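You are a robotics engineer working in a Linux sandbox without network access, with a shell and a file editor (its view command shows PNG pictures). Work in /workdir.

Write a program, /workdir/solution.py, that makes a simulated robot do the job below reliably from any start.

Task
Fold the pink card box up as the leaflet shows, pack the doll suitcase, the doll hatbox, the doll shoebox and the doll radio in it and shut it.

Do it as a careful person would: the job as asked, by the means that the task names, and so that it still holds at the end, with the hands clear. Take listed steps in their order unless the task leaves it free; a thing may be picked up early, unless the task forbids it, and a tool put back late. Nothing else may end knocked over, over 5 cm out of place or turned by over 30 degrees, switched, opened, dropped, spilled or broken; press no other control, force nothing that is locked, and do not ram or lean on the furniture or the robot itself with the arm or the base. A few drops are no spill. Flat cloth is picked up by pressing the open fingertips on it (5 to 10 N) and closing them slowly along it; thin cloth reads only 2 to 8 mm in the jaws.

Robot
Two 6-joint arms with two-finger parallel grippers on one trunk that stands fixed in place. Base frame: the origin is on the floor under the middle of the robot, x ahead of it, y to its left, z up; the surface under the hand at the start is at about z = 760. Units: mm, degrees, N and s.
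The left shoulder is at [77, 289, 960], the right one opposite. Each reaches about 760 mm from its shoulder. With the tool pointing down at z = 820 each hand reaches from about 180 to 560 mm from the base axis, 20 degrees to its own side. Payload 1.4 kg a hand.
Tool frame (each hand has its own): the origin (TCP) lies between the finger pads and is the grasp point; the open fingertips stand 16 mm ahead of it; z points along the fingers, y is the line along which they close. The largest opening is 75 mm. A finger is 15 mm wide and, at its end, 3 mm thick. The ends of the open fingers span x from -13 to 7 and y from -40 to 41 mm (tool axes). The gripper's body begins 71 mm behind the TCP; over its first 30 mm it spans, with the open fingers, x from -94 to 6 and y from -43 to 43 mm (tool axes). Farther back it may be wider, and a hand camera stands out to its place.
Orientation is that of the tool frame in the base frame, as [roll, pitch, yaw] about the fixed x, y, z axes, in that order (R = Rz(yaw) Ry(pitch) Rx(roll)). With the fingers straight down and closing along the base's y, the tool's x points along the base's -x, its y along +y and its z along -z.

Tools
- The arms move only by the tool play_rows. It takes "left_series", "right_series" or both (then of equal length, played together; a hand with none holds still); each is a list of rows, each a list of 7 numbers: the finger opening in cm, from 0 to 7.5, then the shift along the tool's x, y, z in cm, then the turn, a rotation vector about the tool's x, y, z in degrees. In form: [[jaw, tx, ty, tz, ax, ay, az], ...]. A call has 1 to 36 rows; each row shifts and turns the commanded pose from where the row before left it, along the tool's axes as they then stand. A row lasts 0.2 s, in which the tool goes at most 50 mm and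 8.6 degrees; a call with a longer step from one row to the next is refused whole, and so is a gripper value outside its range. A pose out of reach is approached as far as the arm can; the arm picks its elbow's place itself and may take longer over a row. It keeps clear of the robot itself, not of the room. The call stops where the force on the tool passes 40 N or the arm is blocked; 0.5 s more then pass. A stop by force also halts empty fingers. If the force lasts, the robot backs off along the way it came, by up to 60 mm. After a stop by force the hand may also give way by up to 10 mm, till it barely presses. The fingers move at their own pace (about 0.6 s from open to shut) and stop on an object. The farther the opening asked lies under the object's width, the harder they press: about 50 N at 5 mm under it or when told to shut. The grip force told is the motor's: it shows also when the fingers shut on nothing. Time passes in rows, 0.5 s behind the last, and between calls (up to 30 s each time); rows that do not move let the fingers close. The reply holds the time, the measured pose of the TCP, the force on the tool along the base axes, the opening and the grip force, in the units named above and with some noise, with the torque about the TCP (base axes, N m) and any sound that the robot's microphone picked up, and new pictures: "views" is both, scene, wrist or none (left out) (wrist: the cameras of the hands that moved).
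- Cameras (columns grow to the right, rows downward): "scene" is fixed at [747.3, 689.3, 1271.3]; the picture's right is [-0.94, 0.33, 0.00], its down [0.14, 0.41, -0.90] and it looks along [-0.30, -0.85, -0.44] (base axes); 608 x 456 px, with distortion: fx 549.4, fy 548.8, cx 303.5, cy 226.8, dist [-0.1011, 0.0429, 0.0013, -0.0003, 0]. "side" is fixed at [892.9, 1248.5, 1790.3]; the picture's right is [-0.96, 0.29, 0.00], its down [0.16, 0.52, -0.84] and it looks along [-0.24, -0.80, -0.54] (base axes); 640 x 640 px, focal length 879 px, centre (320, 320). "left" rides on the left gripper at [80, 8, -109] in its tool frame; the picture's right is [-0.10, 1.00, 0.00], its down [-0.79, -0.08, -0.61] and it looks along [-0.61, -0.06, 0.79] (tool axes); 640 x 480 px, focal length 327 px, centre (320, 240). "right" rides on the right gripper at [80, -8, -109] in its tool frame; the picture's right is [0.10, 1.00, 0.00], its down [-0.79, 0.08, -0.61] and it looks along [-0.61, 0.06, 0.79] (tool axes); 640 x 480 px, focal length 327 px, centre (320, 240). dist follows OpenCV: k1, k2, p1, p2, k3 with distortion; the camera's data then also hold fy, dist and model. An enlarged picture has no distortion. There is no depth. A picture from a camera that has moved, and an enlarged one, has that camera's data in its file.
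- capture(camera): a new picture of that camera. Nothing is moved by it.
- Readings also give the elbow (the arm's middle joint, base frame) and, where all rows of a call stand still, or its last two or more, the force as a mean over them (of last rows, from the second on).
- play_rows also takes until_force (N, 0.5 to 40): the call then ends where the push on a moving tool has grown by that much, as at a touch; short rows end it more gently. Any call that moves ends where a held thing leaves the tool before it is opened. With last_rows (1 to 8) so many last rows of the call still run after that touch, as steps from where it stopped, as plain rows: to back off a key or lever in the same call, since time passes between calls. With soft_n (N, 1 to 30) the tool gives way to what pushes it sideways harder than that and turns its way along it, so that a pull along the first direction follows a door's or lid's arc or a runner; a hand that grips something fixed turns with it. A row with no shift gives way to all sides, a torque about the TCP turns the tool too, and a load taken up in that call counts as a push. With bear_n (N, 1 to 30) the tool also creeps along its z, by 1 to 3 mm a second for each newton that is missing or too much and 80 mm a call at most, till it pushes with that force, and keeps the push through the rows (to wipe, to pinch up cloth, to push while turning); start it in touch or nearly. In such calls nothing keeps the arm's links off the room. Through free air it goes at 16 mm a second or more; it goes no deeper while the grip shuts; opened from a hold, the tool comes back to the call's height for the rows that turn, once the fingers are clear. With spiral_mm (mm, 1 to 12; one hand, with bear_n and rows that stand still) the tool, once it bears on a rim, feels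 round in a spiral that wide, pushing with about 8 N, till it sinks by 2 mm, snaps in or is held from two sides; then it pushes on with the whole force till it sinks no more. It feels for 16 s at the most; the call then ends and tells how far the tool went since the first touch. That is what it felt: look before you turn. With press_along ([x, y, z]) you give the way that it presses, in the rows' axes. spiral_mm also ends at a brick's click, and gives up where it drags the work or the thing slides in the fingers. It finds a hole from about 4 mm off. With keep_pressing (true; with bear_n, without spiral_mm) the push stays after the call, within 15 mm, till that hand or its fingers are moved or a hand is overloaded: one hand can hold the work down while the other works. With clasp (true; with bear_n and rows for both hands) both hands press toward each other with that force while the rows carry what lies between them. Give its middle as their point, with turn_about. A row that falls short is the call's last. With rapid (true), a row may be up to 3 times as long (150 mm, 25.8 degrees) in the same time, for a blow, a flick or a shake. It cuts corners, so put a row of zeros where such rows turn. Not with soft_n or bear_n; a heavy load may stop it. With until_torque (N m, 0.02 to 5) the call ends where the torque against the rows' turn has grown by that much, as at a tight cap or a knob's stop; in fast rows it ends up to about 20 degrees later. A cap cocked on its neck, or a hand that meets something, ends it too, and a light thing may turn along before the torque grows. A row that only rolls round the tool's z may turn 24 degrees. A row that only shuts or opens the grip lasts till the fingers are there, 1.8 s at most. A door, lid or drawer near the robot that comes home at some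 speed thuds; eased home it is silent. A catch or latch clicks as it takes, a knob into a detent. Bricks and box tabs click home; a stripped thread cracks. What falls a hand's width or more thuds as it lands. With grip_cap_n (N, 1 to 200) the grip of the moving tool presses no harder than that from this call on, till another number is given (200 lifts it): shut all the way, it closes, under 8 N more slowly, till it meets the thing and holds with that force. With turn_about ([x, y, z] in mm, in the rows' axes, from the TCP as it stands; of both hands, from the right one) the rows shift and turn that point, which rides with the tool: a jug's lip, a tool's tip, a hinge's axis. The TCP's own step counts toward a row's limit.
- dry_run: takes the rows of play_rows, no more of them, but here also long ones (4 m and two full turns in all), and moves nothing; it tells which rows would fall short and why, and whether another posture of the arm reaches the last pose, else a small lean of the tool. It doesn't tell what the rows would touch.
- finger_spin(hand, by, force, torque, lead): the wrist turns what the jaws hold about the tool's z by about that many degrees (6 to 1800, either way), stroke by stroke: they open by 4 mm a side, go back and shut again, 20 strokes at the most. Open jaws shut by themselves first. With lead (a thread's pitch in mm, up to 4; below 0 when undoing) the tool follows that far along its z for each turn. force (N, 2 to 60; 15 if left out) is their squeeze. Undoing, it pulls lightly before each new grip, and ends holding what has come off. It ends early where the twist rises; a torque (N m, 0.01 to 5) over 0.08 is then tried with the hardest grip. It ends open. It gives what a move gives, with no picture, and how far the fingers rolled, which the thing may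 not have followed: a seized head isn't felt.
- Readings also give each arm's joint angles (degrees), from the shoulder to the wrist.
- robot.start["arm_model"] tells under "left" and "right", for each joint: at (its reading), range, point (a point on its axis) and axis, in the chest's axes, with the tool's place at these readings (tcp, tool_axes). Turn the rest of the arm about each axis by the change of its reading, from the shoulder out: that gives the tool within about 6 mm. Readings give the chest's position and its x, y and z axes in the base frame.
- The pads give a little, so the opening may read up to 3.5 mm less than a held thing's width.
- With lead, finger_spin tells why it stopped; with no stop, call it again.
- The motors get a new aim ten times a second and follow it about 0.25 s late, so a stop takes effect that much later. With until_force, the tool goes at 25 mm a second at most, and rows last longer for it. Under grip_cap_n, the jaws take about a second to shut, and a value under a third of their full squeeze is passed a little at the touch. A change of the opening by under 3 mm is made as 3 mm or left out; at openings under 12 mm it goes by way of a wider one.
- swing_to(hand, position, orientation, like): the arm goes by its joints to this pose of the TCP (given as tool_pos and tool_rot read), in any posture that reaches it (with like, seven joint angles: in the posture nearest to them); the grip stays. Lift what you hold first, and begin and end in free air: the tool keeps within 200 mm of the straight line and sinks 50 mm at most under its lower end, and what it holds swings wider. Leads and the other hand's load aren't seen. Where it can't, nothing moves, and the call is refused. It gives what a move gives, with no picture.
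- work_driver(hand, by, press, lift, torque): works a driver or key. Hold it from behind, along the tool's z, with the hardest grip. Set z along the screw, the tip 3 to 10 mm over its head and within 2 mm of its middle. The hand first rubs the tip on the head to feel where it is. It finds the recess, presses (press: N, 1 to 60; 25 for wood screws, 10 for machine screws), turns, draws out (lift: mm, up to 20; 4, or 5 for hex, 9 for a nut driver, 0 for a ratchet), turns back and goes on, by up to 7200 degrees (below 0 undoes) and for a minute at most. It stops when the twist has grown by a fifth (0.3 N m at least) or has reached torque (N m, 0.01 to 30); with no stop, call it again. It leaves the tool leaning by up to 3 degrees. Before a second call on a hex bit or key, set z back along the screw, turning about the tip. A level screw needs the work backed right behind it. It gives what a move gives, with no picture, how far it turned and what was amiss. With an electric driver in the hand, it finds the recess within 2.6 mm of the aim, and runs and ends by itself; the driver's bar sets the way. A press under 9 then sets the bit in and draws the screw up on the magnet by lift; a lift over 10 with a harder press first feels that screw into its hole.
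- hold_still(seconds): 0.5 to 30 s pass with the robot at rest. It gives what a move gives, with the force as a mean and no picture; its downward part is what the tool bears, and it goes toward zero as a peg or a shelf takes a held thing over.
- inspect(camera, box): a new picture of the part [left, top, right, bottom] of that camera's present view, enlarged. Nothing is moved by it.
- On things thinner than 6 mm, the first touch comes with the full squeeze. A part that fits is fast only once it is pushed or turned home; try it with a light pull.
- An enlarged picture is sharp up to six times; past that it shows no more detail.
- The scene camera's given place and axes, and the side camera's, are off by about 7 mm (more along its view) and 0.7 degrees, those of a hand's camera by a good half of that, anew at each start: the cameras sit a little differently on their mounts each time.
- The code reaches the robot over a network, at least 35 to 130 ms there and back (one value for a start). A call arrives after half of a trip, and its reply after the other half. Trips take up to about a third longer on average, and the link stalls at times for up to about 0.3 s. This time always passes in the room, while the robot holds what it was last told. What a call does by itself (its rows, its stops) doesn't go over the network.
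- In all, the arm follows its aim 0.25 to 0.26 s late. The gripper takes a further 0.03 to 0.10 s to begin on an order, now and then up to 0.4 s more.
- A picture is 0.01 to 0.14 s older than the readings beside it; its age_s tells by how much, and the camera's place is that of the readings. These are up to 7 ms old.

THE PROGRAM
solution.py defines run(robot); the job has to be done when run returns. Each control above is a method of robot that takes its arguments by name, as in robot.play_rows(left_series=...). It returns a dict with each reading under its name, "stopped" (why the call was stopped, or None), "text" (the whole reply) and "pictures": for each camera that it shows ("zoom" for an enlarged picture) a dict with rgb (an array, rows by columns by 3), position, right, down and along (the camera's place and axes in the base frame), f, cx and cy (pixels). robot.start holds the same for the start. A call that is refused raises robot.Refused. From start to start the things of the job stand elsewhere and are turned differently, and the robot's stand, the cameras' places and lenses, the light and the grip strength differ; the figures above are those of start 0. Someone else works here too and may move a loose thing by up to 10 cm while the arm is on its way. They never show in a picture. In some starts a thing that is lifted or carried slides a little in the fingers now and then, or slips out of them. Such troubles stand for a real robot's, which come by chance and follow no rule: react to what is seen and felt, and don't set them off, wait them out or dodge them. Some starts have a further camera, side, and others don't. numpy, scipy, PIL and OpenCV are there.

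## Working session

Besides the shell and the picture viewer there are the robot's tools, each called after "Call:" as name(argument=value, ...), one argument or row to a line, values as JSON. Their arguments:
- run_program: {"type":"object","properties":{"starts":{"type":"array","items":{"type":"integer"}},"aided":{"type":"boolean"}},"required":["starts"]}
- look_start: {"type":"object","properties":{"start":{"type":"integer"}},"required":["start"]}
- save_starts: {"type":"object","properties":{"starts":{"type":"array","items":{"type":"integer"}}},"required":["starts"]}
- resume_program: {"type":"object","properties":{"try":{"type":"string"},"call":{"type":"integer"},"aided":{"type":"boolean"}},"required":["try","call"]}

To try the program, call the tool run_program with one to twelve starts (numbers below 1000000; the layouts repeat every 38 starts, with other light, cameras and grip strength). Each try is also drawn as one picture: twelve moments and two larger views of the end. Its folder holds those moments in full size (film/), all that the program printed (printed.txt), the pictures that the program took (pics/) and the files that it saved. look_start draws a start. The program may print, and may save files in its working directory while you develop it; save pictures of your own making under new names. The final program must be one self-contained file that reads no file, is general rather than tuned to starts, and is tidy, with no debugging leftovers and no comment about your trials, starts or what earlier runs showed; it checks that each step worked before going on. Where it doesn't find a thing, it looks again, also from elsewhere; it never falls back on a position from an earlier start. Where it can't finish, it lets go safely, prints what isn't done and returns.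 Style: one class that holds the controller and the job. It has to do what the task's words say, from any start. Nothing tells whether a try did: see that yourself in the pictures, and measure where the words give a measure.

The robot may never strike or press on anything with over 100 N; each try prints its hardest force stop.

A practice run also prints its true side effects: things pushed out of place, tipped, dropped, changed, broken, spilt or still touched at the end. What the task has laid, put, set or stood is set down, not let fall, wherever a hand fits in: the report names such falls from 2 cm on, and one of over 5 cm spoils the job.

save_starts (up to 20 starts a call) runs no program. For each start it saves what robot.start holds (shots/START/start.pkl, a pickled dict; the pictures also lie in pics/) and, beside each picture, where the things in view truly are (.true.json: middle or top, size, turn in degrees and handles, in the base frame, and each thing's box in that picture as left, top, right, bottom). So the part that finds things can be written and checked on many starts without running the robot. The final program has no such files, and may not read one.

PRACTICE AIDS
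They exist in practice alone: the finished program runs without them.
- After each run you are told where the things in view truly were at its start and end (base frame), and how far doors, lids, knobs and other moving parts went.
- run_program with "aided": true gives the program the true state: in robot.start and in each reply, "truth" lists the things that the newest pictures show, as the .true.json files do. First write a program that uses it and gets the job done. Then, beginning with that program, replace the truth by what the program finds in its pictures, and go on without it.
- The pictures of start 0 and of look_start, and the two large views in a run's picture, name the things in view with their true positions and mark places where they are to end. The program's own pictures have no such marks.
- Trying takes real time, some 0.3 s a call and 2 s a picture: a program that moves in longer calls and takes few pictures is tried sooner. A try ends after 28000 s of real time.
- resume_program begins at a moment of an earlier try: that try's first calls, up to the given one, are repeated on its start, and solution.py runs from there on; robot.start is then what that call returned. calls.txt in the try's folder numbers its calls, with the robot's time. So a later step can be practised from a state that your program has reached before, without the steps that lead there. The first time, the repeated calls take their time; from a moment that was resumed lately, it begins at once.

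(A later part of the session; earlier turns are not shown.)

```bash
cd /workdir/src; sed -n 268,470p b_core.py
```

```text
    def map_room(self, pictures, wires):
        """Finds the bare table top around the flat blank, and how high the things on it may reach."""
        views, blank = [self.view(picture) for picture in pictures], in_room(self.x[None, BOX], card_points(self.shape()))[0]
        layers, marks = [], []
        for view in views:
            light = np.log(cv2.GaussianBlur(view.image, (0, 0), .8) + 25)
            card = grown(view.card * card_colour(view.image), 4)
            busy = (np.linalg.norm(grown(light, 1) - grown(light, -1), axis=2) > .13) | (np.ptp(light, axis=2) > .22)
            layers.append(np.dstack([view.free, view.free * grown(busy & view.free & (card == 0), 9, -9, 2)]))
            grey = light.mean(2)
            seen, mark = np.moveaxis(lookup(view, np.dstack([view.free, grown(grey, 2) - grown(grey, -2)]), GROUND + 2 * Z), -1, 0)
            marks.append(np.ma.array(mark - np.percentile(mark[seen > .99], 30), mask=seen <= .99))
        heights, solid = 0, True
        for z in range(0, 280, 10):
            count = cv2.GaussianBlur(sum(lookup(view, layer, GROUND + z * Z) for view, layer in zip(views, layers)), (0, 0), 1)
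            solid = solid & (count[..., 1] > .7 * count[..., 0] - .3)
            heights = np.where(solid, 1.1 * z + 22, heights)
        card = np.zeros(heights.shape)
        card[cells(blank[:, :2])] = 1
        card = grown(card, 4, -4)
        heights = np.maximum(grown(heights * (card == 0), 4, -4) * grown(heights > 0, 4, -6, 2), 12 * grown(wires, 4)) * (card == 0)
        items = np.min([np.linalg.norm(GROUND[..., :2] - pose[:2], axis=-1) for pose in self.items.values()], 0)
        self.heights = np.min([heights, 12 + 4 * np.maximum(items - 80, 0), np.where(AFAR > 310, 330, 70)], 0)
        self.field = distance_field(self.heights)
        edges = np.ma.median(np.ma.array(marks), 0).filled(1)
        marked = (grown(ndimage.gaussian_filter(edges, .7) > .02, -1, 1) > 0) | (edges > .07)
        patches = ndimage.label(grown(~marked & (grown(card, 3) == 0), -2, 2))[0]
        beside = in_room(self.x[None, BOX], np.array([(x, y, 0) for x in (-180, 180) for y in range(-40, 260, 10)], float))[0]
        bare = np.isin(patches, patches[cells(beside[:, :2])]) & (patches > 0)
        self.table = inside((bare | (grown(card, 5) > 0)) & (heights == 0))

    def edge_marks(self, picture, x, reach, mask):
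        """Finds the card's cut edges near where the estimate x puts them."""
        *found, seen = edge_pixels(picture, *self.camera(picture, x), panel_frames(x[CREASES]), EDGES, mask == 0)
        if not seen.any():
            return None
        k, (flat, at, along, across) = EDGES[seen, 0].astype(int), (part[seen] for part in found)
        steps = np.arange(-reach - 4, reach + 4.01, .5)
        grid = at[:, None] + steps[:, None] * across[:, None]
        colour = sum(sample(picture['image'], grid + j * along[:, None]) for j in (-1, 0, 1)) / 3
        pink = colour[..., 0] - colour[..., 1]
        fall, inside = pink[:, 6:-10] - pink[:, 10:-6], pink[:, 2:-14]
        good = (inside > .14 * colour[:, 2:-14, 0]) & (inside > 14) & \
               (np.minimum(pink[:, 11:-5], pink[:, 13:-3]) < .72 * inside) & (sample(mask, grid)[:, 12:-4] == 0)
        score = np.where(good, fall / np.maximum(inside, 1), 0)
        peak = (score >= np.roll(score, 1, 1)) & (score > np.roll(score, -1, 1)) & (score > .16)
        peak[:, [0, -1]] = False
        weight = np.where(peak, np.minimum(score, .4) * np.exp(-.5 * (steps[8:-8] / (.8 * reach)) ** 2), 0)
        found, best = weight.max(1) > 0, np.clip(weight.argmax(1), 1, fall.shape[1] - 2)
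        a, b, c = (fall[np.arange(len(k)), best + j] for j in (-1, 0, 1))
        offset = steps[8:-8][best] + .5 * np.clip(.5 * (a - c) / np.minimum(a - 2 * b + c, -1e-6), -1, 1)
        return dict(panel=k[found], flat=flat[found], across=across[found], sought=k,
                    pixel=(at + offset[:, None] * across)[found])

    def edge_misses(self, picture, x, marks):
        """How far the estimate x misses the marks, in pixels, and how that changes with x."""
        axes, eye = self.camera(picture, x)
        turns, shifts = panel_frames(x[CREASES])
        k = marks['panel']
        points = apply(turns[k], marks['flat']) + shifts[k]

        def miss(p):
            return ((project(picture, (p - eye) @ axes) - marks['pixel']) * marks['across']).sum(1)

        misses = miss(points)
        slope = np.stack([miss(points + .01 * e) - misses for e in (X, Y, Z)], 1) / .01
        by_camera = -np.c_[slope, np.radians(np.cross(points - eye, slope))]
        name = picture['name']
        free = np.r_[BOX, ARM[name], PLAY] if name in SIDE else np.r_[BOX, FIXED[name]]
        J = np.zeros((len(k), len(x)))
        for i in free:
            moved_axes, moved_eye = self.camera(picture, x + .01 * (np.arange(len(x)) == i))
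            change = moved_axes @ axes.T
            J[:, i] = by_camera @ np.r_[moved_eye - eye, np.degrees(change[[2, 0, 1], [1, 2, 0]])] / .01
        for j, (_, point, axis, *_) in enumerate(PANELS.values()):
            swing = np.cross(turns[j] @ axis, points - turns[j] @ point - shifts[j])
            J[:, CREASES[j]] = np.radians((slope * swing).sum(1)) * CARRIED[k, j]
        return misses, J

    def fit(self, picture, x, reaches, mask):
        """Fits the estimate to a picture, beginning at x. Gives a score, the estimate, its information and the marks."""
        known = np.linalg.inv(self.P)
        for reach in reaches:
            marks = self.edge_marks(picture, x, reach, mask)
            if marks is None or len(marks['panel']) < 8:
                return -np.inf, x, known, None
            misses, J = self.edge_misses(picture, x, marks)
            for scale in np.maximum(.6, reach / np.array([3, 5, 7, 9])):
                weight = .25 / (1 + (misses / scale) ** 2) ** 2 / scale ** 2
                information = known + J.T * weight @ J
                step = -np.linalg.solve(information, J.T @ (weight * misses) + known @ (x - self.x))
                x, misses = x + step, misses + J @ step
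        marks['misses'] = misses
        return np.exp(-misses ** 2).sum() - (x - self.x) @ known @ (x - self.x), x, information, marks

    def guesses(self, picture, mask, count):
        """Those of many draws from the estimate's spread that put the card's edges nearest to a picture's."""
        turns, shifts = frames = self.shape()
        flat, _, _, across, seen = edge_pixels(picture, *self.camera(picture, self.x), frames, EDGES, mask == 0)
        k, edges = EDGES[seen, 0].astype(int), card_edges(picture['image'], 6) * (mask == 0)
        points = apply(turns[k], flat[seen]) + shifts[k]
        draws = self.random.multivariate_normal(self.x, 1.5 * self.P, 400)
        axes, eyes = map(np.array, zip(*(self.camera(picture, x) for x in draws)))
        scores = edge_strength(edges, project(picture, (points - eyes[:, None]) @ axes), across[seen]).sum(1)
        return list(draws[np.argsort(-scores)[:count]])

    def study(self, picture, guesses=0):
        """Takes a picture's edges into the estimate if enough of them fit, and tells how many did."""
        self.forget(PLAY, PLAY_SPREAD)
        self.x[PLAY] = 0
        mask = self.arm_mask(picture, self.x)
        starts = [self.x] + (self.guesses(picture, mask, guesses) if guesses else [])
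        reaches = (16, 10, 6, 3, 3) if guesses else (10, 6, 3, 3)
        score, x, information, marks = max((self.fit(picture, x, reaches, mask) for x in starts), key=lambda fit: fit[0])
        if marks is None or score < (.52 if guesses else .35) * len(marks['sought']):
            return 0
        self.shift_box(x[BOX])
        self.x, self.P = x, np.linalg.inv(information)
        return score

    def study_fingers(self, hand, pictures):
        """The open fingertips, which stay dark in all of a hand's own pictures, tell where its camera sits."""
        pictures = [picture for picture in pictures if picture['name'] == hand]
        bright = np.sort([picture['rgb'].max(2) for picture in pictures], 0)[-2]
        for side in (1, -1):
            def pixel(x):
                axes, place = self.mount(hand, x)
                return project(pictures[0], ([7, side * (pictures[0]['openings'][hand] / 2 + 1.3), 13.2] - place) @ axes)

            tip = fingertip(bright, pixel(0 * self.x) + [0, 4])
            if tip is not None:
                self.measure(lambda x: pixel(x) - tip, ARM[hand][6:12], .5)

    def measure(self, miss, free, spread):
        """Takes a measurement into the estimate, unless it is too unlikely."""
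        misses = np.atleast_1d(miss(self.x))
        J = np.zeros((len(misses), len(self.x)))
        for i in free:
            J[:, i] = (miss(self.x + .01 * (np.arange(len(self.x)) == i)) - misses) / .01
        expected = J @ self.P @ J.T + spread ** 2 * np.eye(len(misses))
        if misses @ np.linalg.solve(expected, misses) > 12 + 2 * len(misses):
            return False
        gain = self.P @ J.T @ np.linalg.inv(expected)
        self.x, self.P = self.x - gain @ misses, self.P - gain @ expected @ gain.T
        return True

    def forget(self, which, spread):
        self.P[which], self.P[:, which] = 0, 0
        self.P[which, which] = np.square(spread)

    def doubt(self, which, spread):
        self.P[which, which] += np.square(spread)

    # ------------------------------------------------------------ keeping clear

    def card_gaps(self, centres, radii, frames, skip):
        """The least distance of balls from the table and from each panel."""
        gaps = {'table': (centres[..., 2] - radii).min(-1)}
        columns, radii = np.moveaxis(centres, -1, 0).astype(np.float32, 'C'), np.float32(radii)
        for k, name in enumerate(NAMES):
            if name not in skip:
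                corners = PANELS[name][3] @ frames[0][k][:, :2].T + frames[1][k]
                middle, half = np.float32([(corners.max(0) + corners.min(0)) / 2, np.ptp(corners, axis=0) / 2 + 3])
                beyond = reduce(np.maximum, [abs(columns[i] - middle[i]) - half[i] for i in range(3)]) - radii
                near = beyond < 20
                beyond[near] = panel_gap(frames, name, centres[near]) - np.broadcast_to(radii, near.shape)[near]
                gaps[name] = beyond.min(-1)
        return gaps

    def item_gap(self, name, points):
        """About how far points of the base frame are from an item."""
        pose, size = self.items[name], np.array(ITEMS[name][0])
        x, y, z = np.moveaxis(abs((points - [*pose[:2], TABLE + pose[3] + size[2] / 2]) @ about(Z, pose[2])), -1, 0)
        beside = np.hypot(x, y) - size[0] / 2 if name == 'hatbox' else np.maximum(x - size[0] / 2, y - size[1] / 2)
        return np.maximum(beside, z - size[2] / 2)

    def room_gaps(self, points):
        """Distance of points of the base frame from the things around and the items that are still to be packed."""
        loose = [self.item_gap(name, points).clip(0) for name in self.items if not self.packed(name)]
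        return reduce(np.minimum, loose, self.field[cells(points)])

    def gaps(self, hand, q, opening, frames=None, skip=(), other=None):
        """The arm's least distance from the table, the card, the things around and the other arm."""
        centres, radii = self.arm_balls(hand, q, opening)
        fingers, radii = radii == 0, radii + LOOSE
        gaps = self.card_gaps(centres, radii, frames or panel_frames(self.angles()), skip)
        axes, origin = self.box_frame()
        world = centres @ axes.T + origin
        around = self.field[cells(world)] - radii
        gaps['room'] = around[..., ~fingers if 'low things' in skip else slice(None)].min(-1)
        low = world[..., 2] - radii < TABLE + 60
        for name in self.items.keys() - set(skip):
            gaps[name] = np.full(low.shape, 35.)
            gaps[name][low] = self.item_gap(name, world[low]) - np.broadcast_to(radii, low.shape)[low]
            gaps[name] = gaps[name].min(-1)
        if 'arm' not in skip:
            other = (self.reading(OTHER[hand]), self.jaw[OTHER[hand]]) if other is None else other
            gaps['arm'] = self.apart(hand, q, opening, *other)
        return gaps

    def apart(self, hand, q, opening, other_q, other_opening):
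        """The least distance between the arms."""
```

```bash
cd /workdir/src; sed -n 470,658p b_core.py; cat mk.sh; head -30 a_geom.py; cat d_dev.py | head -120
```

```text
        """The least distance between the arms."""
        (mine, radii), (theirs, _) = self.arm_balls(hand, q, opening), self.arm_balls(OTHER[hand], other_q, other_opening)
        big = (radii > 0) | (np.arange(len(radii)) % 9 == 0)
        mine, theirs, radii = np.float32(mine[..., big, :]), np.float32(theirs[..., big, :]), np.float32(radii + LOOSE)[big]
        squares = (mine ** 2).sum(-1)[..., None] + (theirs ** 2).sum(-1)[..., None, :] - 2 * mine @ np.swapaxes(theirs, -1, -2)
        return (np.sqrt(np.maximum(squares, 0)) - radii[:, None] - radii).min((-1, -2))

    def beam_gap(self, hand, q):
        """The arm's least distance from the robot's beam."""
        centres, radii = self.arm_balls(hand, q, 0)
        centres = in_room(self.x[None, BOX], centres)[0]
        return (np.linalg.norm(centres - np.clip(centres, *BEAM), axis=-1) - radii).min(-1)

    def clearance(self, hand, q, opening, **options):
        return np.min(list(self.gaps(hand, q, opening, **options).values()), 0)

    def raised(self, hand, q, opening, other):
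        """Joint readings straight above these, as far up as it takes to get well clear."""
        place, axes = self.tool(hand, q)
        above, room = self.joints(hand, place + np.outer(range(0, 71, 10), Z), axes[None].repeat(8, 0))
        above[0], room[0] = q, 9
        clear = self.clearance(hand, above, opening, other=other)
        return above[(np.cumprod((room > 4) & (clear > min(clear[0] - 2, 8))) * (99 + np.minimum(clear, 30) - .2 * np.arange(8))).argmax()]

    def way_between(self, hand, start, end, opening, margin, other, tries):
        """Joint readings of a free way from start to end, through as few stops as can be found."""
        def free(a, b):
            q = np.linspace(a, b, int(abs(b - a).max() / 2.5) + 2)
            ease = np.minimum(abs(q - start).max(1) / 2 + ends[0], abs(q - end).max(1) / 2 + ends[1])
            return (self.clearance(hand, q, opening, other=other) >= np.minimum(margin, ease)).all()

        ends = self.clearance(hand, np.array([start, end]), opening, other=other) - 1
        if free(start, end):
            return [end]
        trees = [[[start]], [[end]]]
        for count in range(tries):
            tree, facing = trees[count % 2], trees[1 - count % 2]
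            branch = tree[self.random.integers(len(tree))]
            stop = branch[-1] + self.random.random() * .5 * (facing[0][0] - branch[-1]) + \
                self.random.random() * (self.random.normal(size=6) * [10, 8, 12, 20, 20, 30] - [0, 15, 0, 0, 0, 0])
            stop = np.clip(stop, LIMITS[:, 0] + 6, LIMITS[:, 1] - 6)
            if inverse(hand, *forward(hand, stop))[1] < 3 or abs(inverse(hand, *forward(hand, stop))[0] - stop).max() > .1 \
                    or not free(branch[-1], stop):
                continue
            tree.append(branch + [stop])
            for rest in sorted(facing, key=lambda b: len(b) * 30 + abs(b[-1] - stop).max())[:3]:
                if free(stop, rest[-1]):
                    way = tree[-1] + rest[::-1]
                    return (way[::-1] if count % 2 else way)[1:]
        return None

    # ------------------------------------------------------------ moving

    def rows(self, hand, goals, jaws, extra):
        """Rows that lead the joints through these readings, with an allowance for their friction, and each row's goal."""
        rows, numbers, last, (old_place, old_axes) = [], [], self.goal[hand], self.aim[hand]
        for i, (goal, jaw) in enumerate(zip(goals, jaws)):
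            order = goal + self.drag[hand] * np.clip((goal - last) / .06, -1, 1) + extra[i]
            place, axes = forward(hand, np.clip(order, *(LIMITS + [1, -1]).T))
            swing = turn_of(old_axes.T @ axes)
            count = int(max(np.linalg.norm(place - old_place) / 48, np.linalg.norm(swing) / 8.4)) + 1
            for j in range(count):
                shift = (old_axes @ turn(swing * j / count)).T @ (place - old_place) / count
                rows.append([float(v) for v in (np.clip(jaw, 0, 75) / 10, *shift / 10, *swing / count)])
            numbers += [i] * count
            last, old_place, old_axes = goal, place, axes
        return rows, numbers

    def play(self, hand, goals, jaws, extra=0., resumes=3):
        """Moves a hand as far as its rows are in reach. It goes on if card merely slips out between open fingers."""
        jaws, extra = np.broadcast_to(jaws, len(goals)), np.broadcast_to(extra, (len(goals), 6))
        rows, numbers = self.rows(hand, goals, jaws, extra)
        for first in range(0, len(rows), 36):
            part = rows[first:first + 36]
            short = re.search(r'fall short: rows? (\d+).*', self.robot.dry_run(**{hand + '_series': part})['text'])
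            part = part[:int(short[1]) - 1] if short else part
            if part and not self.send(hand, part):
                slip = re.search(r'row (\d+).*left the tool', self.reply['stopped'])
                done = slip and numbers[first + min(int(slip[1]), len(part)) - 1]
                if not (slip and resumes and jaws[done] > 3):
                    raise Stopped(f"the {hand} arm was stopped: {self.reply['stopped']}")
                if self.hold and self.hold.hand != hand:
                    self.pin(self.hold, self.hold.press)
                return self.play(hand, goals[done:], jaws[done:], extra[done:], resumes - 1)
            if short:
                self.stay(hand)
                raise Stopped(f'the {hand} arm would {short[0]}')
        self.goal[hand] = goals[-1]

    def send(self, hand, rows, **options):
        """Plays rows and tells whether they ran to their end."""
        self.reply = self.robot.play_rows(**{hand + '_series': rows}, **options)
        self.clicks += self.reply['text'].count('click')
        for row in np.array(rows):
            place, axes = self.aim[hand]
            self.aim[hand], self.jaw[hand] = (place + 10 * axes @ row[1:4], axes @ turn(row[4:])), 10 * row[0]
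        return self.heed_stop()

    def heed_stop(self):
        """After a stop, both hands rest where they have got to. Tells whether the last move ran to its end."""
        for hand in SIDE if self.reply['stopped'] else ():
            self.stay(hand)
            self.aim[hand] = forward(hand, self.reading(hand))
        return not self.reply['stopped']

    def stay(self, hand):
        """Takes the pose that a hand has got to as its goal, with no push, and gives its place."""
        self.goal[hand], self.force[hand] = self.reading(hand), 0 * Z
        return self.tool(hand)[0]

    def clamp(self, hand, jaw, force=200):
        """Moves the fingers alone, and gives the opening that they come to."""
        for _ in range(3):
            if self.send(hand, [[float(jaw) / 10, 0, 0, 0, 0, 0, 0]] * 2, grip_cap_n=force):
                break
        return self.opening(hand)

    def travel(self, hand, way, jaw):
        """Takes a hand through free air, by way of these joint readings. Its fingers move once they are clear."""
        stops, goals = [self.reading(hand), *way], []
        for a, b in zip(stops[:-1], stops[1:]):
            if goals and np.array_equal(a, b):
                continue
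            places, axes = forward(hand, np.linspace(a, b, 9))
            length = np.linalg.norm(np.diff(places, axis=0), axis=1).max() * 8
            swing = np.linalg.norm(turn_of(np.swapaxes(axes[:-1], 1, 2) @ axes[1:]), axis=1).max() * 8
            count = int(max(length / 34, swing / 6)) + 2
            share = np.linspace(0, 1, count + 1)[1:, None]
            goals += list(a + (b - a) * (share - .1 * sin(360 * share)))
        clear = np.min([self.clearance(hand, np.array(goals), opening) for opening in np.linspace(jaw, self.jaw[hand], 3)], 0)
        self.play(hand, goals, np.where(np.arange(len(goals)) < np.argmax(clear >= min(clear.max(), 10)), self.jaw[hand], jaw))
        if shift_by(hand, goals[-1], self.reading(hand) - goals[-1]) > 9:
            self.aim_anew(hand)

    def aim_anew(self, hand):
        """Sends a hand to its goal by its pose, since rows that fall a little short leave its aim off unnoticed."""
        place, axes = forward(hand, self.goal[hand])
        self.trace('RESYNC', hand, self.reading(hand) - self.goal[hand], self.reply[OTHER[hand] + '_contact_force'])
        with suppress(self.robot.Refused):
            self.reply = self.robot.swing_to(hand=hand, position=place.tolist(), like=np.insert(self.goal[hand], 2, 0).tolist(),
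                                             orientation=Rotation.from_matrix(axes).as_euler('xyz', degrees=True).tolist())
            self.aim[hand] = place, axes
            self.trace('RESYNC', self.reply['stopped'], self.reading(hand) - self.goal[hand], self.reply[OTHER[hand] + '_contact_force'])
            self.heed_stop()

    def push(self, hand, q, force, tip=(0, 0, 15)):
        """What to add to joint readings so that a point of the tool pushes with a force (box frame)."""
        place, axes = forward(hand, q)
        lever = jacobian(hand, q, (place + axes @ np.array(tip, float))[..., None, :])
        return np.degrees(apply(lever, np.asarray(force, float) @ self.arm_frame(hand)[0]) / STIFFNESS)

    def follow(self, hand, places, axes=None, jaws=None, forces=0., tip=(0, 0, 15), step=4):
        """Leads the tool through poses of the box frame, while a point of it pushes with these forces."""
        places = np.reshape(places, (-1, 3))
        last = (*self.tool(hand, self.goal[hand]), self.jaw[hand], self.force[hand])
        keys = zip(places, np.broadcast_to(last[1] if axes is None else axes, (len(places), 3, 3)),
                   np.broadcast_to(last[2] if jaws is None else jaws, len(places)), np.broadcast_to(forces, places.shape))
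        path = []
        for key in keys:
            swing = turn_of(key[1] @ last[1].T)
            length = max(np.linalg.norm(key[0] - last[0]), 1.5 * np.linalg.norm(swing), abs(key[2] - last[2]) / 2)
            for u in np.linspace(0, 1, int(max(length / step, np.linalg.norm(key[3] - last[3]) / 4)) + 2)[1:]:
                path.append([turn(u * swing) @ last[1] if i == 1 else last[i] + u * (key[i] - last[i]) for i in range(4)])
            last = key
        places, axes, jaws, forces = map(np.array, zip(*path))
        goals = self.joints(hand, places, axes)[0]
        extra = self.push(hand, goals, forces, tip)
        self.play(hand, goals, jaws, extra * GIVE / np.maximum(shift_by(hand, goals, extra), GIVE)[:, None])
        self.force[hand] = forces[-1]

    def leans(self, most=60, count=6000):
        """Random tool axes that lean from straight down by no more than so much."""
        lean, bearing = most * np.sqrt(self.random.random(count)), self.random.uniform(0, 360, count)
        return turn(np.c_[cos(bearing), sin(bearing), 0 * lean] * lean[:, None]) @ \
            about(Z, self.random.uniform(0, 360, count)) @ DOWN

    # ------------------------------------------------------------ looking around

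    def lookouts(self, hand, low, high, steep, count=60000):
        """Random joint readings with the fingers between two corners (box frame) and the camera looking down at
        least so steeply; and the camera's axes and place at each."""
        axes = self.leans(70, count)
        places = self.random.uniform(low, high, (count, 3))
        q, room = self.joints(hand, places, axes)
        eyes, axes = places + axes @ MOUNT[hand][1], axes @ MOUNT[hand][0]
        good = (room > 7) & (axes[:, 2, 2] < -sin(steep)) & (q[:, 1] > -40)
        return q[good], axes[good], eyes[good]

    @staticmethod
#!/bin/bash
cd /workdir/src; cat a_geom.py b_core.py $( [ -f c_job.py ] && echo c_job.py ) d_dev.py "$@" > /workdir/solution.py; python -c "import ast;ast.parse(open('/workdir/solution.py').read())"
"""Folds the pink card box, packs the four doll things in it and shuts it.

Lengths are in mm, angles in degrees. The box frame has its origin on the table under the middle of the
box's bottom, x to the box's right, y toward its lid and z up.
"""
import re
from contextlib import suppress
from copy import copy
from functools import lru_cache, reduce
from itertools import permutations, product
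from types import SimpleNamespace

import cv2
import numpy as np
from scipy import ndimage
from scipy.spatial.transform import Rotation

TABLE = 760.0
X, Y, Z = np.eye(3)


def turn(vector):
    """Rotation matrices of rotation vectors."""
    vector = np.asarray(vector, float)
    return Rotation.from_rotvec(vector.reshape(-1, 3), degrees=True).as_matrix().reshape(vector.shape + (3,))


def about(axis, angle):
    """Rotation matrices of angles about one axis."""
    cross = np.cross(np.eye(3), axis)


import pickle, time, os, inspect, traceback
np.set_printoptions(precision=1, suppress=True, linewidth=220)
TRUE = {'front': 'front wall', 'top': 'wall top', 'inner': 'inner wall', 'back': 'back wall', 'lid': 'lid', 'flap': 'lid flap',
        'sideR': 'right side', 'sideL': 'left side', 'earR': 'right front ear', 'earL': 'left front ear',
        'rearR': 'right back ear', 'rearL': 'left back ear', 'wingR': 'right lid wing', 'wingL': 'left lid wing'}
T0 = time.time()


def slim(p):
    return {k: (cv2.imencode('.png', v)[1] if k == 'rgb' else v) for k, v in p.items() if k != 'image'}


class Spy:
    def __init__(self, robot, job):
        self.robot, self.job, self.start, self.Refused = robot, job, robot.start, robot.Refused

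    def __getattr__(self, name):
        def call(**k):
            r = getattr(self.robot, name)(**k); j = self.job
            j.calls += 1
            if name != 'dry_run': j.take_truth(r)
            if name == 'play_rows':
                ex = [l for l in r['text'].split('\n') if l and not l.startswith(('t:', 'left_', 'right_', 'chest', 'stops so far')) and 'joints allow' not in l]
                if ex: j.say('   !!', j.calls, [e[:130] for e in ex], loud=False)
            return r
        return call


class Dev(BoxJob):
    record, quiet = True, True

    def __init__(self, robot):
        self.tr, self.calls, self.looks, self.shown = {}, 0, 0, {}
        super().__init__(Spy(robot, self))
        self.take_truth(robot.start)

    def say(self, *a, loud=False):
        with open('log.txt', 'a') as f: print(*a, file=f)
        if loud or not self.quiet: print(*a)

    def trace(self, *a):
        self.say('     ', *a)

    def take_truth(self, reply):
        self.fresh = {t['name'].replace('pink card box', '').strip(): t for t in reply.get('truth', [])}
        self.tr.update(self.fresh)

    def ta(self):
        out = []
        for n, m in TRUE.items():
            if m in self.tr and abs(self.tr[m]['now'] - self.shown.get(n, 0)) > .9:
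                self.shown[n] = self.tr[m]['now']; out.append(f"{n}={self.shown[n]:.0f}")
        if '' in self.tr and abs(self.tb() - self.shown.get('box', 0)).max() > 1.5:
            self.shown['box'] = self.tb(); out.append(f'box {self.tb()}')
        return ' '.join(out)

    def tb(self):
        t = self.tr['']; return np.array([*t['centre'][:2], t['yaw']])

    def true_angles(self):
        return np.array([self.tr[TRUE[n]]['now'] if TRUE.get(n) in self.tr else self.angle(n) for n in NAMES])

    def status(self, hand, tag='', tip=(0, 0, 15)):
        p, R = self.tool(hand); g, G = self.tool(hand, self.goal[hand])
        F = self.box_frame()[0].T @ np.array(self.reply[hand + '_contact_force'])
        self.say(f'{self.calls:3d} {tag} tip', p + R @ tip, 'err', p + R @ tip - g - G @ tip, 'F', F, 'w', self.opening(hand), self.ta(), f"t={self.reply['t']:.0f}/{time.time() - T0:.0f}")

    def follow(self, hand, places, axes=None, jaws=None, forces=0., tip=(0, 0, 15), step=4):
        who = inspect.stack()[1].function
        try: super().follow(hand, places, axes, jaws, forces, tip, step)
        finally: self.status(hand, hand[0] + ' ' + who, tip)

    def choose(self, moves):
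        t = time.time(); r = super().choose(moves); h, m, q, hold = r
        if inspect.stack()[1].function != 'can':
            self.say('   chose', h, 'q', q[1], f'lean {acos(-m.axes[1][2, 2]):.0f}', 'at', m.places[1], 'hold', hold and (hold.places[1], round(acos(-hold.axes[1][2, 2]))), f'{time.time() - t:.0f}s')
        return r

    def update(self, pictures, names, others):
        self.looks += 1
        if self.record:
            pickle.dump(dict(x=self.x, P=self.P, names=names, others=others, items=self.items, clicks=self.clicks, bent=self.bent, pics=[slim(p) for p in pictures], true=self.true_angles(), tb=self.tb() if '' in self.tr else None, white=self.white,
                             who=[f.function for f in inspect.stack()[2:4]], calls=self.calls), open(f'look{self.looks:03d}.pkl', 'wb'))
        if not hasattr(self, 'tb0') and '' in self.tr: self.tb0 = self.x[BOX] - self.tb()
        quality, doubtful = super().update(pictures, names, others)
        wrong = [f'{n}:{a:.0f}/{b:.0f}' for n, a, b in zip(NAMES, self.angles(), self.true_angles()) if abs(a - b) > 4 or n in names]
        self.say(f'   look {self.looks} n{len(pictures)} q{100 * quality:.0f}', doubtful or '', 'off', (self.x[BOX] - self.tb() - self.tb0 + 180) % 360 - 180 if '' in self.tr else self.x[BOX], *wrong, self.ta())
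        return quality, doubtful

    def fit_item(self, name, views, pose, reach=45):
        ok = super().fit_item(name, views, pose, reach); t = self.tr.get('doll ' + name)
        if t and name in self.items and self.table is not None:
            self.say('   item', name, ok, self.items[name], 'off', self.items[name][:2] - t['centre'][:2], round((self.items[name][2] - t['yaw'] + 90) % 180 - 90), 'z', t['centre'][2], 'tilt', t.get('tilt'))
            if self.record and len(views) == 1: pickle.dump(dict(x=self.x, P=self.P, pics=[slim(views[0].picture)], white=self.white, name=name, pose=pose, t=t, items=self.items), open(f'spot{self.calls:03d}.pkl', 'wb'))
        return ok

    def settle(self, poses, pictures):
        if self.record:
            pickle.dump(dict(x=self.x, P=self.P, poses=poses, white=self.white, tb=self.tb() if '' in self.tr else None), open('survey.pkl', 'wb'))
            for k, p in enumerate(pictures): pickle.dump(slim(p), open(f'sv{k:02d}.pkl', 'wb'))
        ok = super().settle(poses, pictures)
        if '' in self.tr: self.say('   settled off', ok, (self.x[BOX] - self.tb() + 180) % 360 - 180)
        return ok

    def slide(self, poses, tilt):
        self.say('   slide from', self.x[BOX], 'to', poses[-1], 'tilt', tilt, 'in', len(poses)); super().slide(poses, tilt)

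    def advance(self, groups):
        self.save(f'at{self.calls:03d}.pkl')
        if self.reply['t'] > 2900: raise GivenUp('DEV TIME')
        self.say(f'ADVANCE call {self.calls}', [s.name for s in groups[0]])
        try: super().advance(groups)
        except Trouble as e: self.say('TROUBLE', e); raise

    def save(self, name):
        if not self.record: return
        keep = {k: getattr(self, k) for k in ('x', 'P', 'aim', 'goal', 'jaw', 'items', 'calls', 'tr', 'force', 'hold', 'tb0', 'white', 'clicks', 'looks', 'fallen', 'bent', 'home') if hasattr(self, k)}
        pickle.dump(keep, open(name, 'wb'))
```

```bash
cd /workdir; ls runs/090 | head -20; for r in 086 087 088 089 090; do cat runs/$r/*/log.txt 2>/dev/null | grep " set_down " | awk '{print}' | python3 -c "
import sys,re
L=[l for l in sys.stdin]
z=[]
for l in L:
    m=re.search(r'tip \[(.*?)\] err \[(.*?)\]',l)
    t=[float(v) for v in m[1].split()]; e=[float(v) for v in m[2].split()]
    if t[2]<45: z.append(round(e[2],1))
print('$r',len(z),sorted(z)[:3],sorted(z)[-8:])
"; done; grep -h "TROUBLE" runs/090/*/log.txt runs/089/*/log.txt | cut -c1-70 | sort | uniq -c | sort -rn | head -20
```

```text
086 0 [] []
087 0 [] []
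088 0 [] []
089 0 [] []
090 0 [] []ls: cannot access 'runs/090': No such file or directory
grep: runs/090/*/log.txt: No such file or directory
grep: runs/089/*/log.txt: No such file or directory
```

```bash
cd /workdir; ls; ls runs | tail -25; cat dev/st.sh
```

```text
dev
m1.png
m2.png
pics
runs
shots
solution.py
src
start0
086_start71
087_start71
088_start71
089_start237
089_start239
089_start240
089_start243
089_start244
089_start247
089_start248
089_start249
089_start250
089_start258
089_start261
090_start266
090_start269
090_start278
090_start280
090_start282
090_start283
090_start284
090_start286
090_start294
090_start299
090_start301
#!/bin/bash
# steps really taken, with sim time
for d in /workdir/runs/$1_start*; do echo -n "${d##*start}: "; awk '/STEP/{n=$2 substr($3,1,1); new=1} /slide from/{printf "SL%s ", $NF; new=0} /chose/&&new{printf "%s ", n; new=0} /item /&&new{printf "%s ", substr(n,1,4); new=0} /TROUBLE/{printf "!%s_%s_%s ", $3,$4,$5} match($0,/t=[0-9]+/){t=substr($0,RSTART+2,RLENGTH-2)+0; if(int(t/400)>k){k=int(t/400); printf "[%d] ", t}}' $d/log.txt | tr ' ' '\n' | uniq -c | awk '{printf "%s%s ", $2, ($1>1? "*" $1 : "")}'; echo; done
```

```bash
cd /workdir; for r in 089 090; do cat runs/${r}_start*/log.txt | grep " set_down " | python3 -c "
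import sys,re
z=[]
for l in sys.stdin:
    m=re.search(r'tip \[(.*?)\] err \[(.*?)\]',l)
    t=[float(v) for v in m[1].split()]; e=[float(v) for v in m[2].split()]
    if t[2]<45: z.append(round(e[2],1))
print('$r',len(z),sorted(z)[:3],sorted(z)[-8:])
"; done; grep -h "TROUBLE" runs/090_*/log.txt runs/089_*/log.txt | cut -c1-70 | sort | uniq -c | sort -rn | head -20; dev/st.sh 090 | cut -c1-600
```

```text
089 32 [-4.0, -2.8, -2.4] [1.2, 1.2, 1.6, 1.6, 1.9, 2.2, 2.4, 3.5]
090 43 [-4.9, -2.6, -2.4] [2.0, 2.2, 2.8, 2.8, 3.4, 4.4, 4.5, 13.7]
     23 TROUBLE the box has no place where the arms reach it
     17 TROUBLE no hand can slide the box on
      3 TROUBLE the box isn't as it was
      2 TROUBLE the shoebox has moved
      2 TROUBLE the left arm was stopped: stopped in row 8 (left hand): the he
      2 TROUBLE the fingers missed the shoebox
      1 TROUBLE the suitcase has moved
      1 TROUBLE the shoebox was not in its place
      1 TROUBLE the right arm would fall short: row 3, 4, 5, 6, 7, 8, 9, 10, 1
      1 TROUBLE the right arm would fall short: row 2, 3 (row 2: the arm would
      1 TROUBLE the right arm would fall short: row 15 (row 15: the arm would 
      1 TROUBLE the right arm would fall short: row 10, 11 (row 10: the arm wo
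      1 TROUBLE the right arm would fall short: row 1, 2, 3, 6, 7, 8, 9 (row 1
      1 TROUBLE the right arm would fall short: row 1 (row 1: the arm would me
      1 TROUBLE the right arm was stopped: stopped in row 4 (left hand): the f
      1 TROUBLE the right arm was stopped: stopped in row 10 (right hand): the
      1 TROUBLE the radio has moved
      1 TROUBLE the lid doesn't go between the walls
      1 TROUBLE the left arm would fall short: row 4 (row 4: the arm would mee
      1 TROUBLE the left arm would fall short: row 3, 4 (row 3: the arm would 
266: sideLa sideL sideRa sideR [402] rearL rearR earL earR rearL fronta SL3 frontw wingLa [806] wingRa SL19 wingL wingR flapa flap SL19 [1201] backw suitcase hatbox shoebox radio lid 
269: sideLa sideRa sideR sideLa [403] sideL rearR earL earR rearL SL8 rearL fronta frontw [829] wingLa wingRa SL16 wingL wingR flapa flap [1202] SL13 backw suitcase hatbox shoebox radio lid 
278: sideLa sideL sideRa [410] sideR rearL rearR earL earR fronta frontw wingRa SL18 [820] wingR wingLa wingL flapa flap wingL SL19 [1215] backw suitcase hatbox radio suitcase*2 !fingers_missed_the shoebox !shoebox_has_moved !box_has_no*15 
280: sideLa sideL SL5 [400] sideRa sideR rearL rearR earL earR SL1 fronta frontw [801] wingRa SL12 wingR wingLa flapa flap SL5 wingL backw [1201] suitcase hatbox shoebox radio SL10 lid 
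282: sideLa sideRa !left_arm_was sideRa sideR sideLa [401] sideL rearR earL earR rearL*2 SL11 rearL fronta [812] fronta !right_arm_was fronta frontw wingRa SL15 wingR wingLa [1201] flapa flap wingR wingLa SL1 SL4 wingL SL15 backw [1605] !box_has_no backw SL5 SL4 backw SL9 backw SL17 [2014] backw*2 suitcase hatbox shoebox radio lid !lid_doesn't_go SL3 !box_has_no [2418] backw lid 
283: sideLa*2 sideL [403] SL7 SL8 sideRa SL7 sideR rearL rearR earL [800] SL4 earR fronta frontw wingRa SL22 wingR [1201] wingLa wingL flapa flap SL23 backw suitcase !suitcase_has_moved suitcase hatbox !hatbox_has_moved hatbox [1615] shoebox !shoebox_has_moved shoebox radio !radio_has_moved radio SL4 lid 
284: sideLa sideL SL2 [404] sideRa sideR rearL rearR earL SL2 earR fronta frontw [805] wingLa wingRa SL19 wingL wingR flapa flap SL18 [1200] backw suitcase hatbox shoebox radio SL3 lid 
286: sideLa sideL sideRa sideR [405] rearR !right_arm_was earL earR SL14 rearL SL7 fronta frontw [800] wingLa wingRa*3 SL14 wingL wingR flapa flap [1201] SL14 backw suitcase hatbox shoebox SL5 radio SL4 lid [1605] 
294: sideLa sideL sideRa sideR [409] rearL rearR earL earR*2 SL2 fronta frontw wingLa wingRa [823] SL19 wingL wingR flapa flap SL22 SL11 [1209] SL3 backw suitcase hatbox shoebox radio SL2 lid 
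299: sideLa sideL sideRa [400] sideRa sideR rearL rearR earL rearL earR fronta frontw [800] wingLa wingL wingRa wingR SL15 flapa flap SL15 SL1 [1223] backw suitcase hatbox shoebox !fingers_missed_the shoebox radio SL4 lid [1601] 
301: sideLa sideL sideRa !left_arm_was sideRa [405] sideR rearL rearR earL earR fronta SL5 frontw wingLa [800] wingL wingRa wingR SL19 flapa SL2 flap SL17 SL2 backw [1213] suitcase hatbox shoebox radio lid 
```

```bash
cd /workdir; grep -n "set_down.*13\.7\]" runs/090_*/log.txt | cut -c1-200; f=$(grep -l "set_down.*13\.7\]" runs/090_*/log.txt); grep -B8 -A10 "set_down.*13\.7\]" $f | cut -c1-190; echo; grep -n "ADVANCE\|TROUBLE\|slide from\|look " runs/090_start282/log.txt | sed -n '/backw\|back wall/,$p' | grep -v "n[0-9] q[0-9]* *off \[.*\] *$" | cut -c1-210 | head -90
```

```text
runs/090_start278/log.txt:480:1017 l set_down tip [-53.8  30.6  13.7] err [-1.3 -0.7  2.8] F [-1.1  0.1 -0.1] w 43.2  t=1378/1707
runs/090_start283/log.txt:679:1342 l set_down tip [ 21.1 -36.4  23.3] err [ 0.7 -0.2 13.7] F [-2.8  2.2  5.7] w 51.8  t=1761/2158
runs/090_start286/log.txt:520:1096 r set_down tip [ 47.1 -21.6  13.7] err [-0.2  0.7 -0.4] F [-0.2  0.3  1.3] w 42.9  t=1401/1775
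runs/090_start278/log.txt-   look 52 n4 q42  off [ 1.  -1.  -0.3] 
runs/090_start278/log.txt-1009 l set_down tip [-52.9  29.1  82.7] err [ 0.4 -0.6  3.8] F [ 1.8 -2.5 -0.5] w 43.2  t=1372/1701
runs/090_start278/log.txt-1011 l lead tip [-53.7  28.4  81.9] err [-0.6 -1.   3.8] F [ 1.  -3.2 -0.9] w 43.2  t=1373/1702
runs/090_start278/log.txt-      miss [ 0.6  1.  -3.8]
runs/090_start278/log.txt-1013 l lead tip [-53.1  28.6  73.6] err [-0.4 -1.6 -1.5] F [ 1.2 -3.7 -0.3] w 43.2  t=1374/1703
runs/090_start278/log.txt-      miss [-0.   0.8  4.5]
runs/090_start278/log.txt-1015 l lead tip [-53.6  29.2  79. ] err [-0.9 -1.6  0.3] F [-0.1  2.3 -0.1] w 43.2  t=1375/1704
runs/090_start278/log.txt-      miss [ 0.5  0.2 -0.9]
runs/090_start278/log.txt:1017 l set_down tip [-53.8  30.6  13.7] err [-1.3 -0.7  2.8] F [-1.1  0.1 -0.1] w 43.2  t=1378/1707
runs/090_start278/log.txt-1020 l set_down tip [-53.2  30.9  75.5] err [-0.7 -0.4 -3.5] F [-0.3 -0.2 -0.9] w 56.2  t=1382/1709
runs/090_start278/log.txt-   item hatbox True [496.  -95.  745.1   3.5] off [1. 0.] -35 z 772.0 tilt 0
runs/090_start278/log.txt-ADVANCE call 1021 ['suitcase', 'shoebox', 'radio']
runs/090_start278/log.txt-      STEP shoebox
runs/090_start278/log.txt-      STEP radio
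runs/090_start278/log.txt-   chose left q [ 39.8  47.9  86.8  10.5  81.  -19.3] lean 37 at [-42.6 -26.2  26.1] hold None 0s
runs/090_start278/log.txt-   item radio True [644.  93.  46.   4.] off [3. 0.] 5 z 772.0 tilt 0
runs/090_start278/log.txt-1030 l carry tip [-265.   -83.2   81.1] err [-1.4  2.1  3.5] F [ 1.7 -1.6 -0.3] w 75.1  t=1396/1719
runs/090_start278/log.txt-   item radio True [644.  93.  48.   4.] off [3. 0.] 7 z 772.0 tilt 0
runs/090_start278/log.txt-1033 l carry tip [-264.6  -83.1   79.5] err [-1.6  1.9  1.9] F [ 1.8 -2.1 -0.1] w 75.1  t=1397/1720
--
runs/090_start283/log.txt-   look 73 n4 q41  off [ 0.5 -0.2  0.1] wingR:100/94 wingL:83/96 
runs/090_start283/log.txt-1334 l set_down tip [ 23.2 -38.1  83.4] err [ 1.4 -1.   5.8] F [ 2.4 -1.1 -0.6] w 51.5  t=1755/2151
runs/090_start283/log.txt-1336 l lead tip [ 22.4 -37.9  83.4] err [ 0.7 -0.1  6.4] F [ 2.3 -3.1 -0.5] w 51.5  t=1756/2151
runs/090_start283/log.txt-      miss [-0.7  0.1 -6.4]
runs/090_start283/log.txt-1338 l lead tip [ 21.7 -38.5  73.8] err [ 0.7 -0.9  2. ] F [-0.1  0.5  0.2] w 51.5  t=1757/2152
runs/090_start283/log.txt-      miss [-0.1  0.8  3.1]
runs/090_start283/log.txt-1340 l lead tip [ 22.5 -38.   78.7] err [ 1.4 -0.9  4.3] F [ 2.6 -2.1 -1.3] w 51.5  t=1758/2153
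runs/090_start283/log.txt-      miss [-0.8  0.2 -1.7]
runs/090_start283/log.txt:1342 l set_down tip [ 21.1 -36.4  23.3] err [ 0.7 -0.2 13.7] F [-2.8  2.2  5.7] w 51.8  t=1761/2158
runs/090_start283/log.txt-1345 l set_down tip [ 20.8 -36.5  81.4] err [ 0.3 -0.3  3.8] F [-1.1  1.8  0.1] w 63.5  t=1765/2160
runs/090_start283/log.txt-   item radio True [ 320.  -119.6 1788.     3.5] off [-4.   3.4] -1 z 771.0 tilt 0
runs/090_start283/log.txt-ADVANCE call 1346 ['lid']
runs/090_start283/log.txt-      STEP lid
runs/090_start283/log.txt-      STEP lid
runs/090_start283/log.txt-      STEP lid
runs/090_start283/log.txt-   slide from [ 337.  -156.3 1611. ] to [ 349.6  -87.5 1961. ] tilt 7 in 4
runs/090_start283/log.txt-   chose right q [ 24.4  39.5  94.2  43.5  89.4 -55.5] lean 1 at [-95.9   1.9  35. ] hold None 1s
runs/090_start283/log.txt-   look 74 n4 q38  off [ 0.2 -0.1  0. ] wingR:100/94 wingL:83/96 
runs/090_start283/log.txt-1356 r haul tip [-96.8   1.9  17.1] err [-0.7 -0.1 -2.9] F [2.5 0.3 1.6] w 35.5  t=1783/2182
--
runs/090_start286/log.txt-      miss [ 1.5  1.6 -4.8]
runs/090_start286/log.txt-1079 r lead tip [-152.9 -223.9   14.8] err [-1.4 -0.3  1. ] F [ 2.8  1.6 -0.1] w 74.2  t=1380/1754
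runs/090_start286/log.txt-      miss [ 0.4 -1.6 -1.1]
runs/090_start286/log.txt-1082 r carry tip [-134.9 -219.3   72.7] err [ 1.5  1.2 -7.3] F [-3.9 -1.7 -0.1] w 42.9  t=1385/1758
runs/090_start286/log.txt-   look 62 n4 q47  off [ 2.4 -0.1  0.7] 
runs/090_start286/log.txt-1092 r set_down tip [ 47.6 -19.7  80.4] err [ 0.2  1.4 -1.7] F [ 0.6  0.5 -1. ] w 42.9  t=1397/1772
runs/090_start286/log.txt-1094 r lead tip [ 48.  -19.8  79.6] err [ 0.2  1.4 -1.7] F [ 0.5 -0.2 -0.2] w 42.9  t=1398/1773
runs/090_start286/log.txt-      miss [-0.2 -1.4  1.7]
runs/090_start286/log.txt:1096 r set_down tip [ 47.1 -21.6  13.7] err [-0.2  0.7 -0.4] F [-0.2  0.3  1.3] w 42.9  t=1401/1775
runs/090_start286/log.txt-1099 r set_down tip [ 44.8 -22.3  82.2] err [-2.4 -0.   0.1] F [-0.  -0.2 -0.7] w 56.0  t=1404/1777
runs/090_start286/log.txt-   item hatbox True [ 364.7 -151.3 1070.4    3.5] off [-0.3 -3.3] -10 z 772.0 tilt 0
runs/090_start286/log.txt-ADVANCE call 1100 ['shoebox', 'radio']
runs/090_start286/log.txt-      STEP shoebox
runs/090_start286/log.txt-   chose right q [ 24.6  41.7  93.6  39.2 121.5  82.5] lean 31 at [-42.5  27.3  24.3] hold None 0s
runs/090_start286/log.txt-   item shoebox True [413. 165.   2.   4.] off [3. 1.] 0 z 773.0 tilt 0
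runs/090_start286/log.txt-1107 r carry tip [ -62.5 -302.4   77.6] err [-2.4  0.6  0.6] F [ 3.9  3.  -0.2] w 74.8  t=1412/1783
runs/090_start286/log.txt-   item shoebox True [415. 161.   2.   4.] off [ 5. -3.] 0 z 773.0 tilt 0
runs/090_start286/log.txt-1110 r carry tip [ -65.6 -299.5   79. ] err [-4.5 -0.8  2. ] F [-1.5 -1.8  0.6] w 74.8  t=1414/1784
runs/090_start286/log.txt-1112 r lead tip [ -65.1 -308.9   34.2] err [-2.3  1.   0.4] F [4.  3.8 0.3] w 74.8  t=1417/1786

504:ADVANCE call 1079 ['back wall']
509:   slide from [ 605.8 -216.   773.2] to [ 428.9 -113.6  923.2] tilt 7 in 15
536:ADVANCE call 1130 ['back wall']
547:   look 68 n3 q42  off [0.1 2.9 0.3] back:-1/0 lid:40/70 wingR:103/97 wingL:114/94 
548:ADVANCE call 1157 ['back wall']
553:TROUBLE the box has no place where the arms reach it
556:   look 69 n4 q47  off [0.2 2.4 0.3] lid:41/70 wingR:105/97 
557:ADVANCE call 1167 ['back wall']
561:   look 70 n4 q48  off [0.4 2.1 0.3] wingR:103/97 lid=39
569:   look 71 n3 q42  off [ 0.8  3.4 -0.5] back:-1/0 lid:40/39 wingL:111/95 
570:ADVANCE call 1192 ['back wall']
575:   slide from [ 426.3 -115.7  919.2] to [367.2 -38.6 939.2] tilt 7 in 5
577:   look 72 n4 q47  off [ 0.7  3.1 -0.4] wingL:111/95 
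594:ADVANCE call 1232 ['back wall']
598:   slide from [368.  -40.5 939.2] to [ 451.  -105.  1289.2] tilt 7 in 4
619:ADVANCE call 1270 ['back wall']
630:   look 77 n3 q46  off [1.2 2.  0.1] back:-1/0 lid:40/38 
631:ADVANCE call 1297 ['back wall']
636:   slide from [ 450.6 -108.1 1288.8] to [ 402.6 -139.5 1378.8] tilt 7 in 9
659:ADVANCE call 1342 ['back wall']
673:   look 81 n3 q39  off [-0.1  4.   0.7] back:4/1 lid:32/38 wingL:106/96 
674:ADVANCE call 1371 ['back wall']
679:   slide from [ 399.3 -142.  1378.4] to [ 389.4 -119.6 1653.4] tilt 7 in 17
681:   look 82 n4 q46  off [0.1 2.7 0.3] wingL:106/96 
704:ADVANCE call 1423 ['back wall']
716:   look 85 n3 q49  off [1.  1.9 0.2] back:5/6 lid:41/38 
717:ADVANCE call 1448 ['back wall']
725:   look 87 n3 q46  off [-0.6  1.8  0.3] back:30/31 lid:39/38 
726:ADVANCE call 1466 ['suitcase', 'hatbox', 'shoebox', 'radio']
748:ADVANCE call 1507 ['hatbox', 'shoebox', 'radio']
773:ADVANCE call 1546 ['shoebox', 'radio']
796:ADVANCE call 1585 ['radio']
819:ADVANCE call 1622 ['lid']
834:TROUBLE the lid doesn't go between the walls
837:   look 93 n4 q47  off [1.3 2.7 0.3] back:30/65 lid:45/43 rearL:82/122 
838:ADVANCE call 1660 ['back wall']
842:   slide from [ 397.8 -125.4 1654. ] to [ 445.8 -174.  1994. ] tilt 7 in 3
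844:   look 94 n4 q40  off [1.4 2.7 0.1] back=32 rearR=93 rearL=83
861:ADVANCE call 1695 ['back wall']
865:TROUBLE the box has no place where the arms reach it
869:ADVANCE call 1704 ['back wall']
881:   look 98 n3 q50  off [ 0.5  1.8 -0.2] back:33/34 lid:30/30 
882:ADVANCE call 1731 ['lid']
893:   look 100 n3 q46  off [ 1.1  0.  -0.2] top:81/87 inner:99/92 back:89/83 lid:59/66 rearL:82/89 
900:   look 101 n3 q47  off [ 0.8 -0.1 -0.2] top:81/87 inner:99/92 back:89/84 lid:64/70 flap:54/52 rearL:82/89 
901:   look 102 n3 q48  off [ 0.8  0.1 -0.2] top:81/87 inner:99/92 back:89/85 lid:65/70 rearL:82/89 
927:   look 103 n4 q50 ['flap'] off [-0.3  1.7  0.5] top:81/87 inner:99/92 lid:90/95 flap:118/84 rearL:82/90 
933:   look 104 n4 q47  off [-0.6  1.7  0.3] top:81/87 inner:99/92 back:86/88 lid:92/95 rearL:82/90 
934:   look 105 n4 q45  off [-0.9  1.8  0.2] top:81/87 inner:99/92 back:85/88 lid:93/95 rearL:82/90 
```

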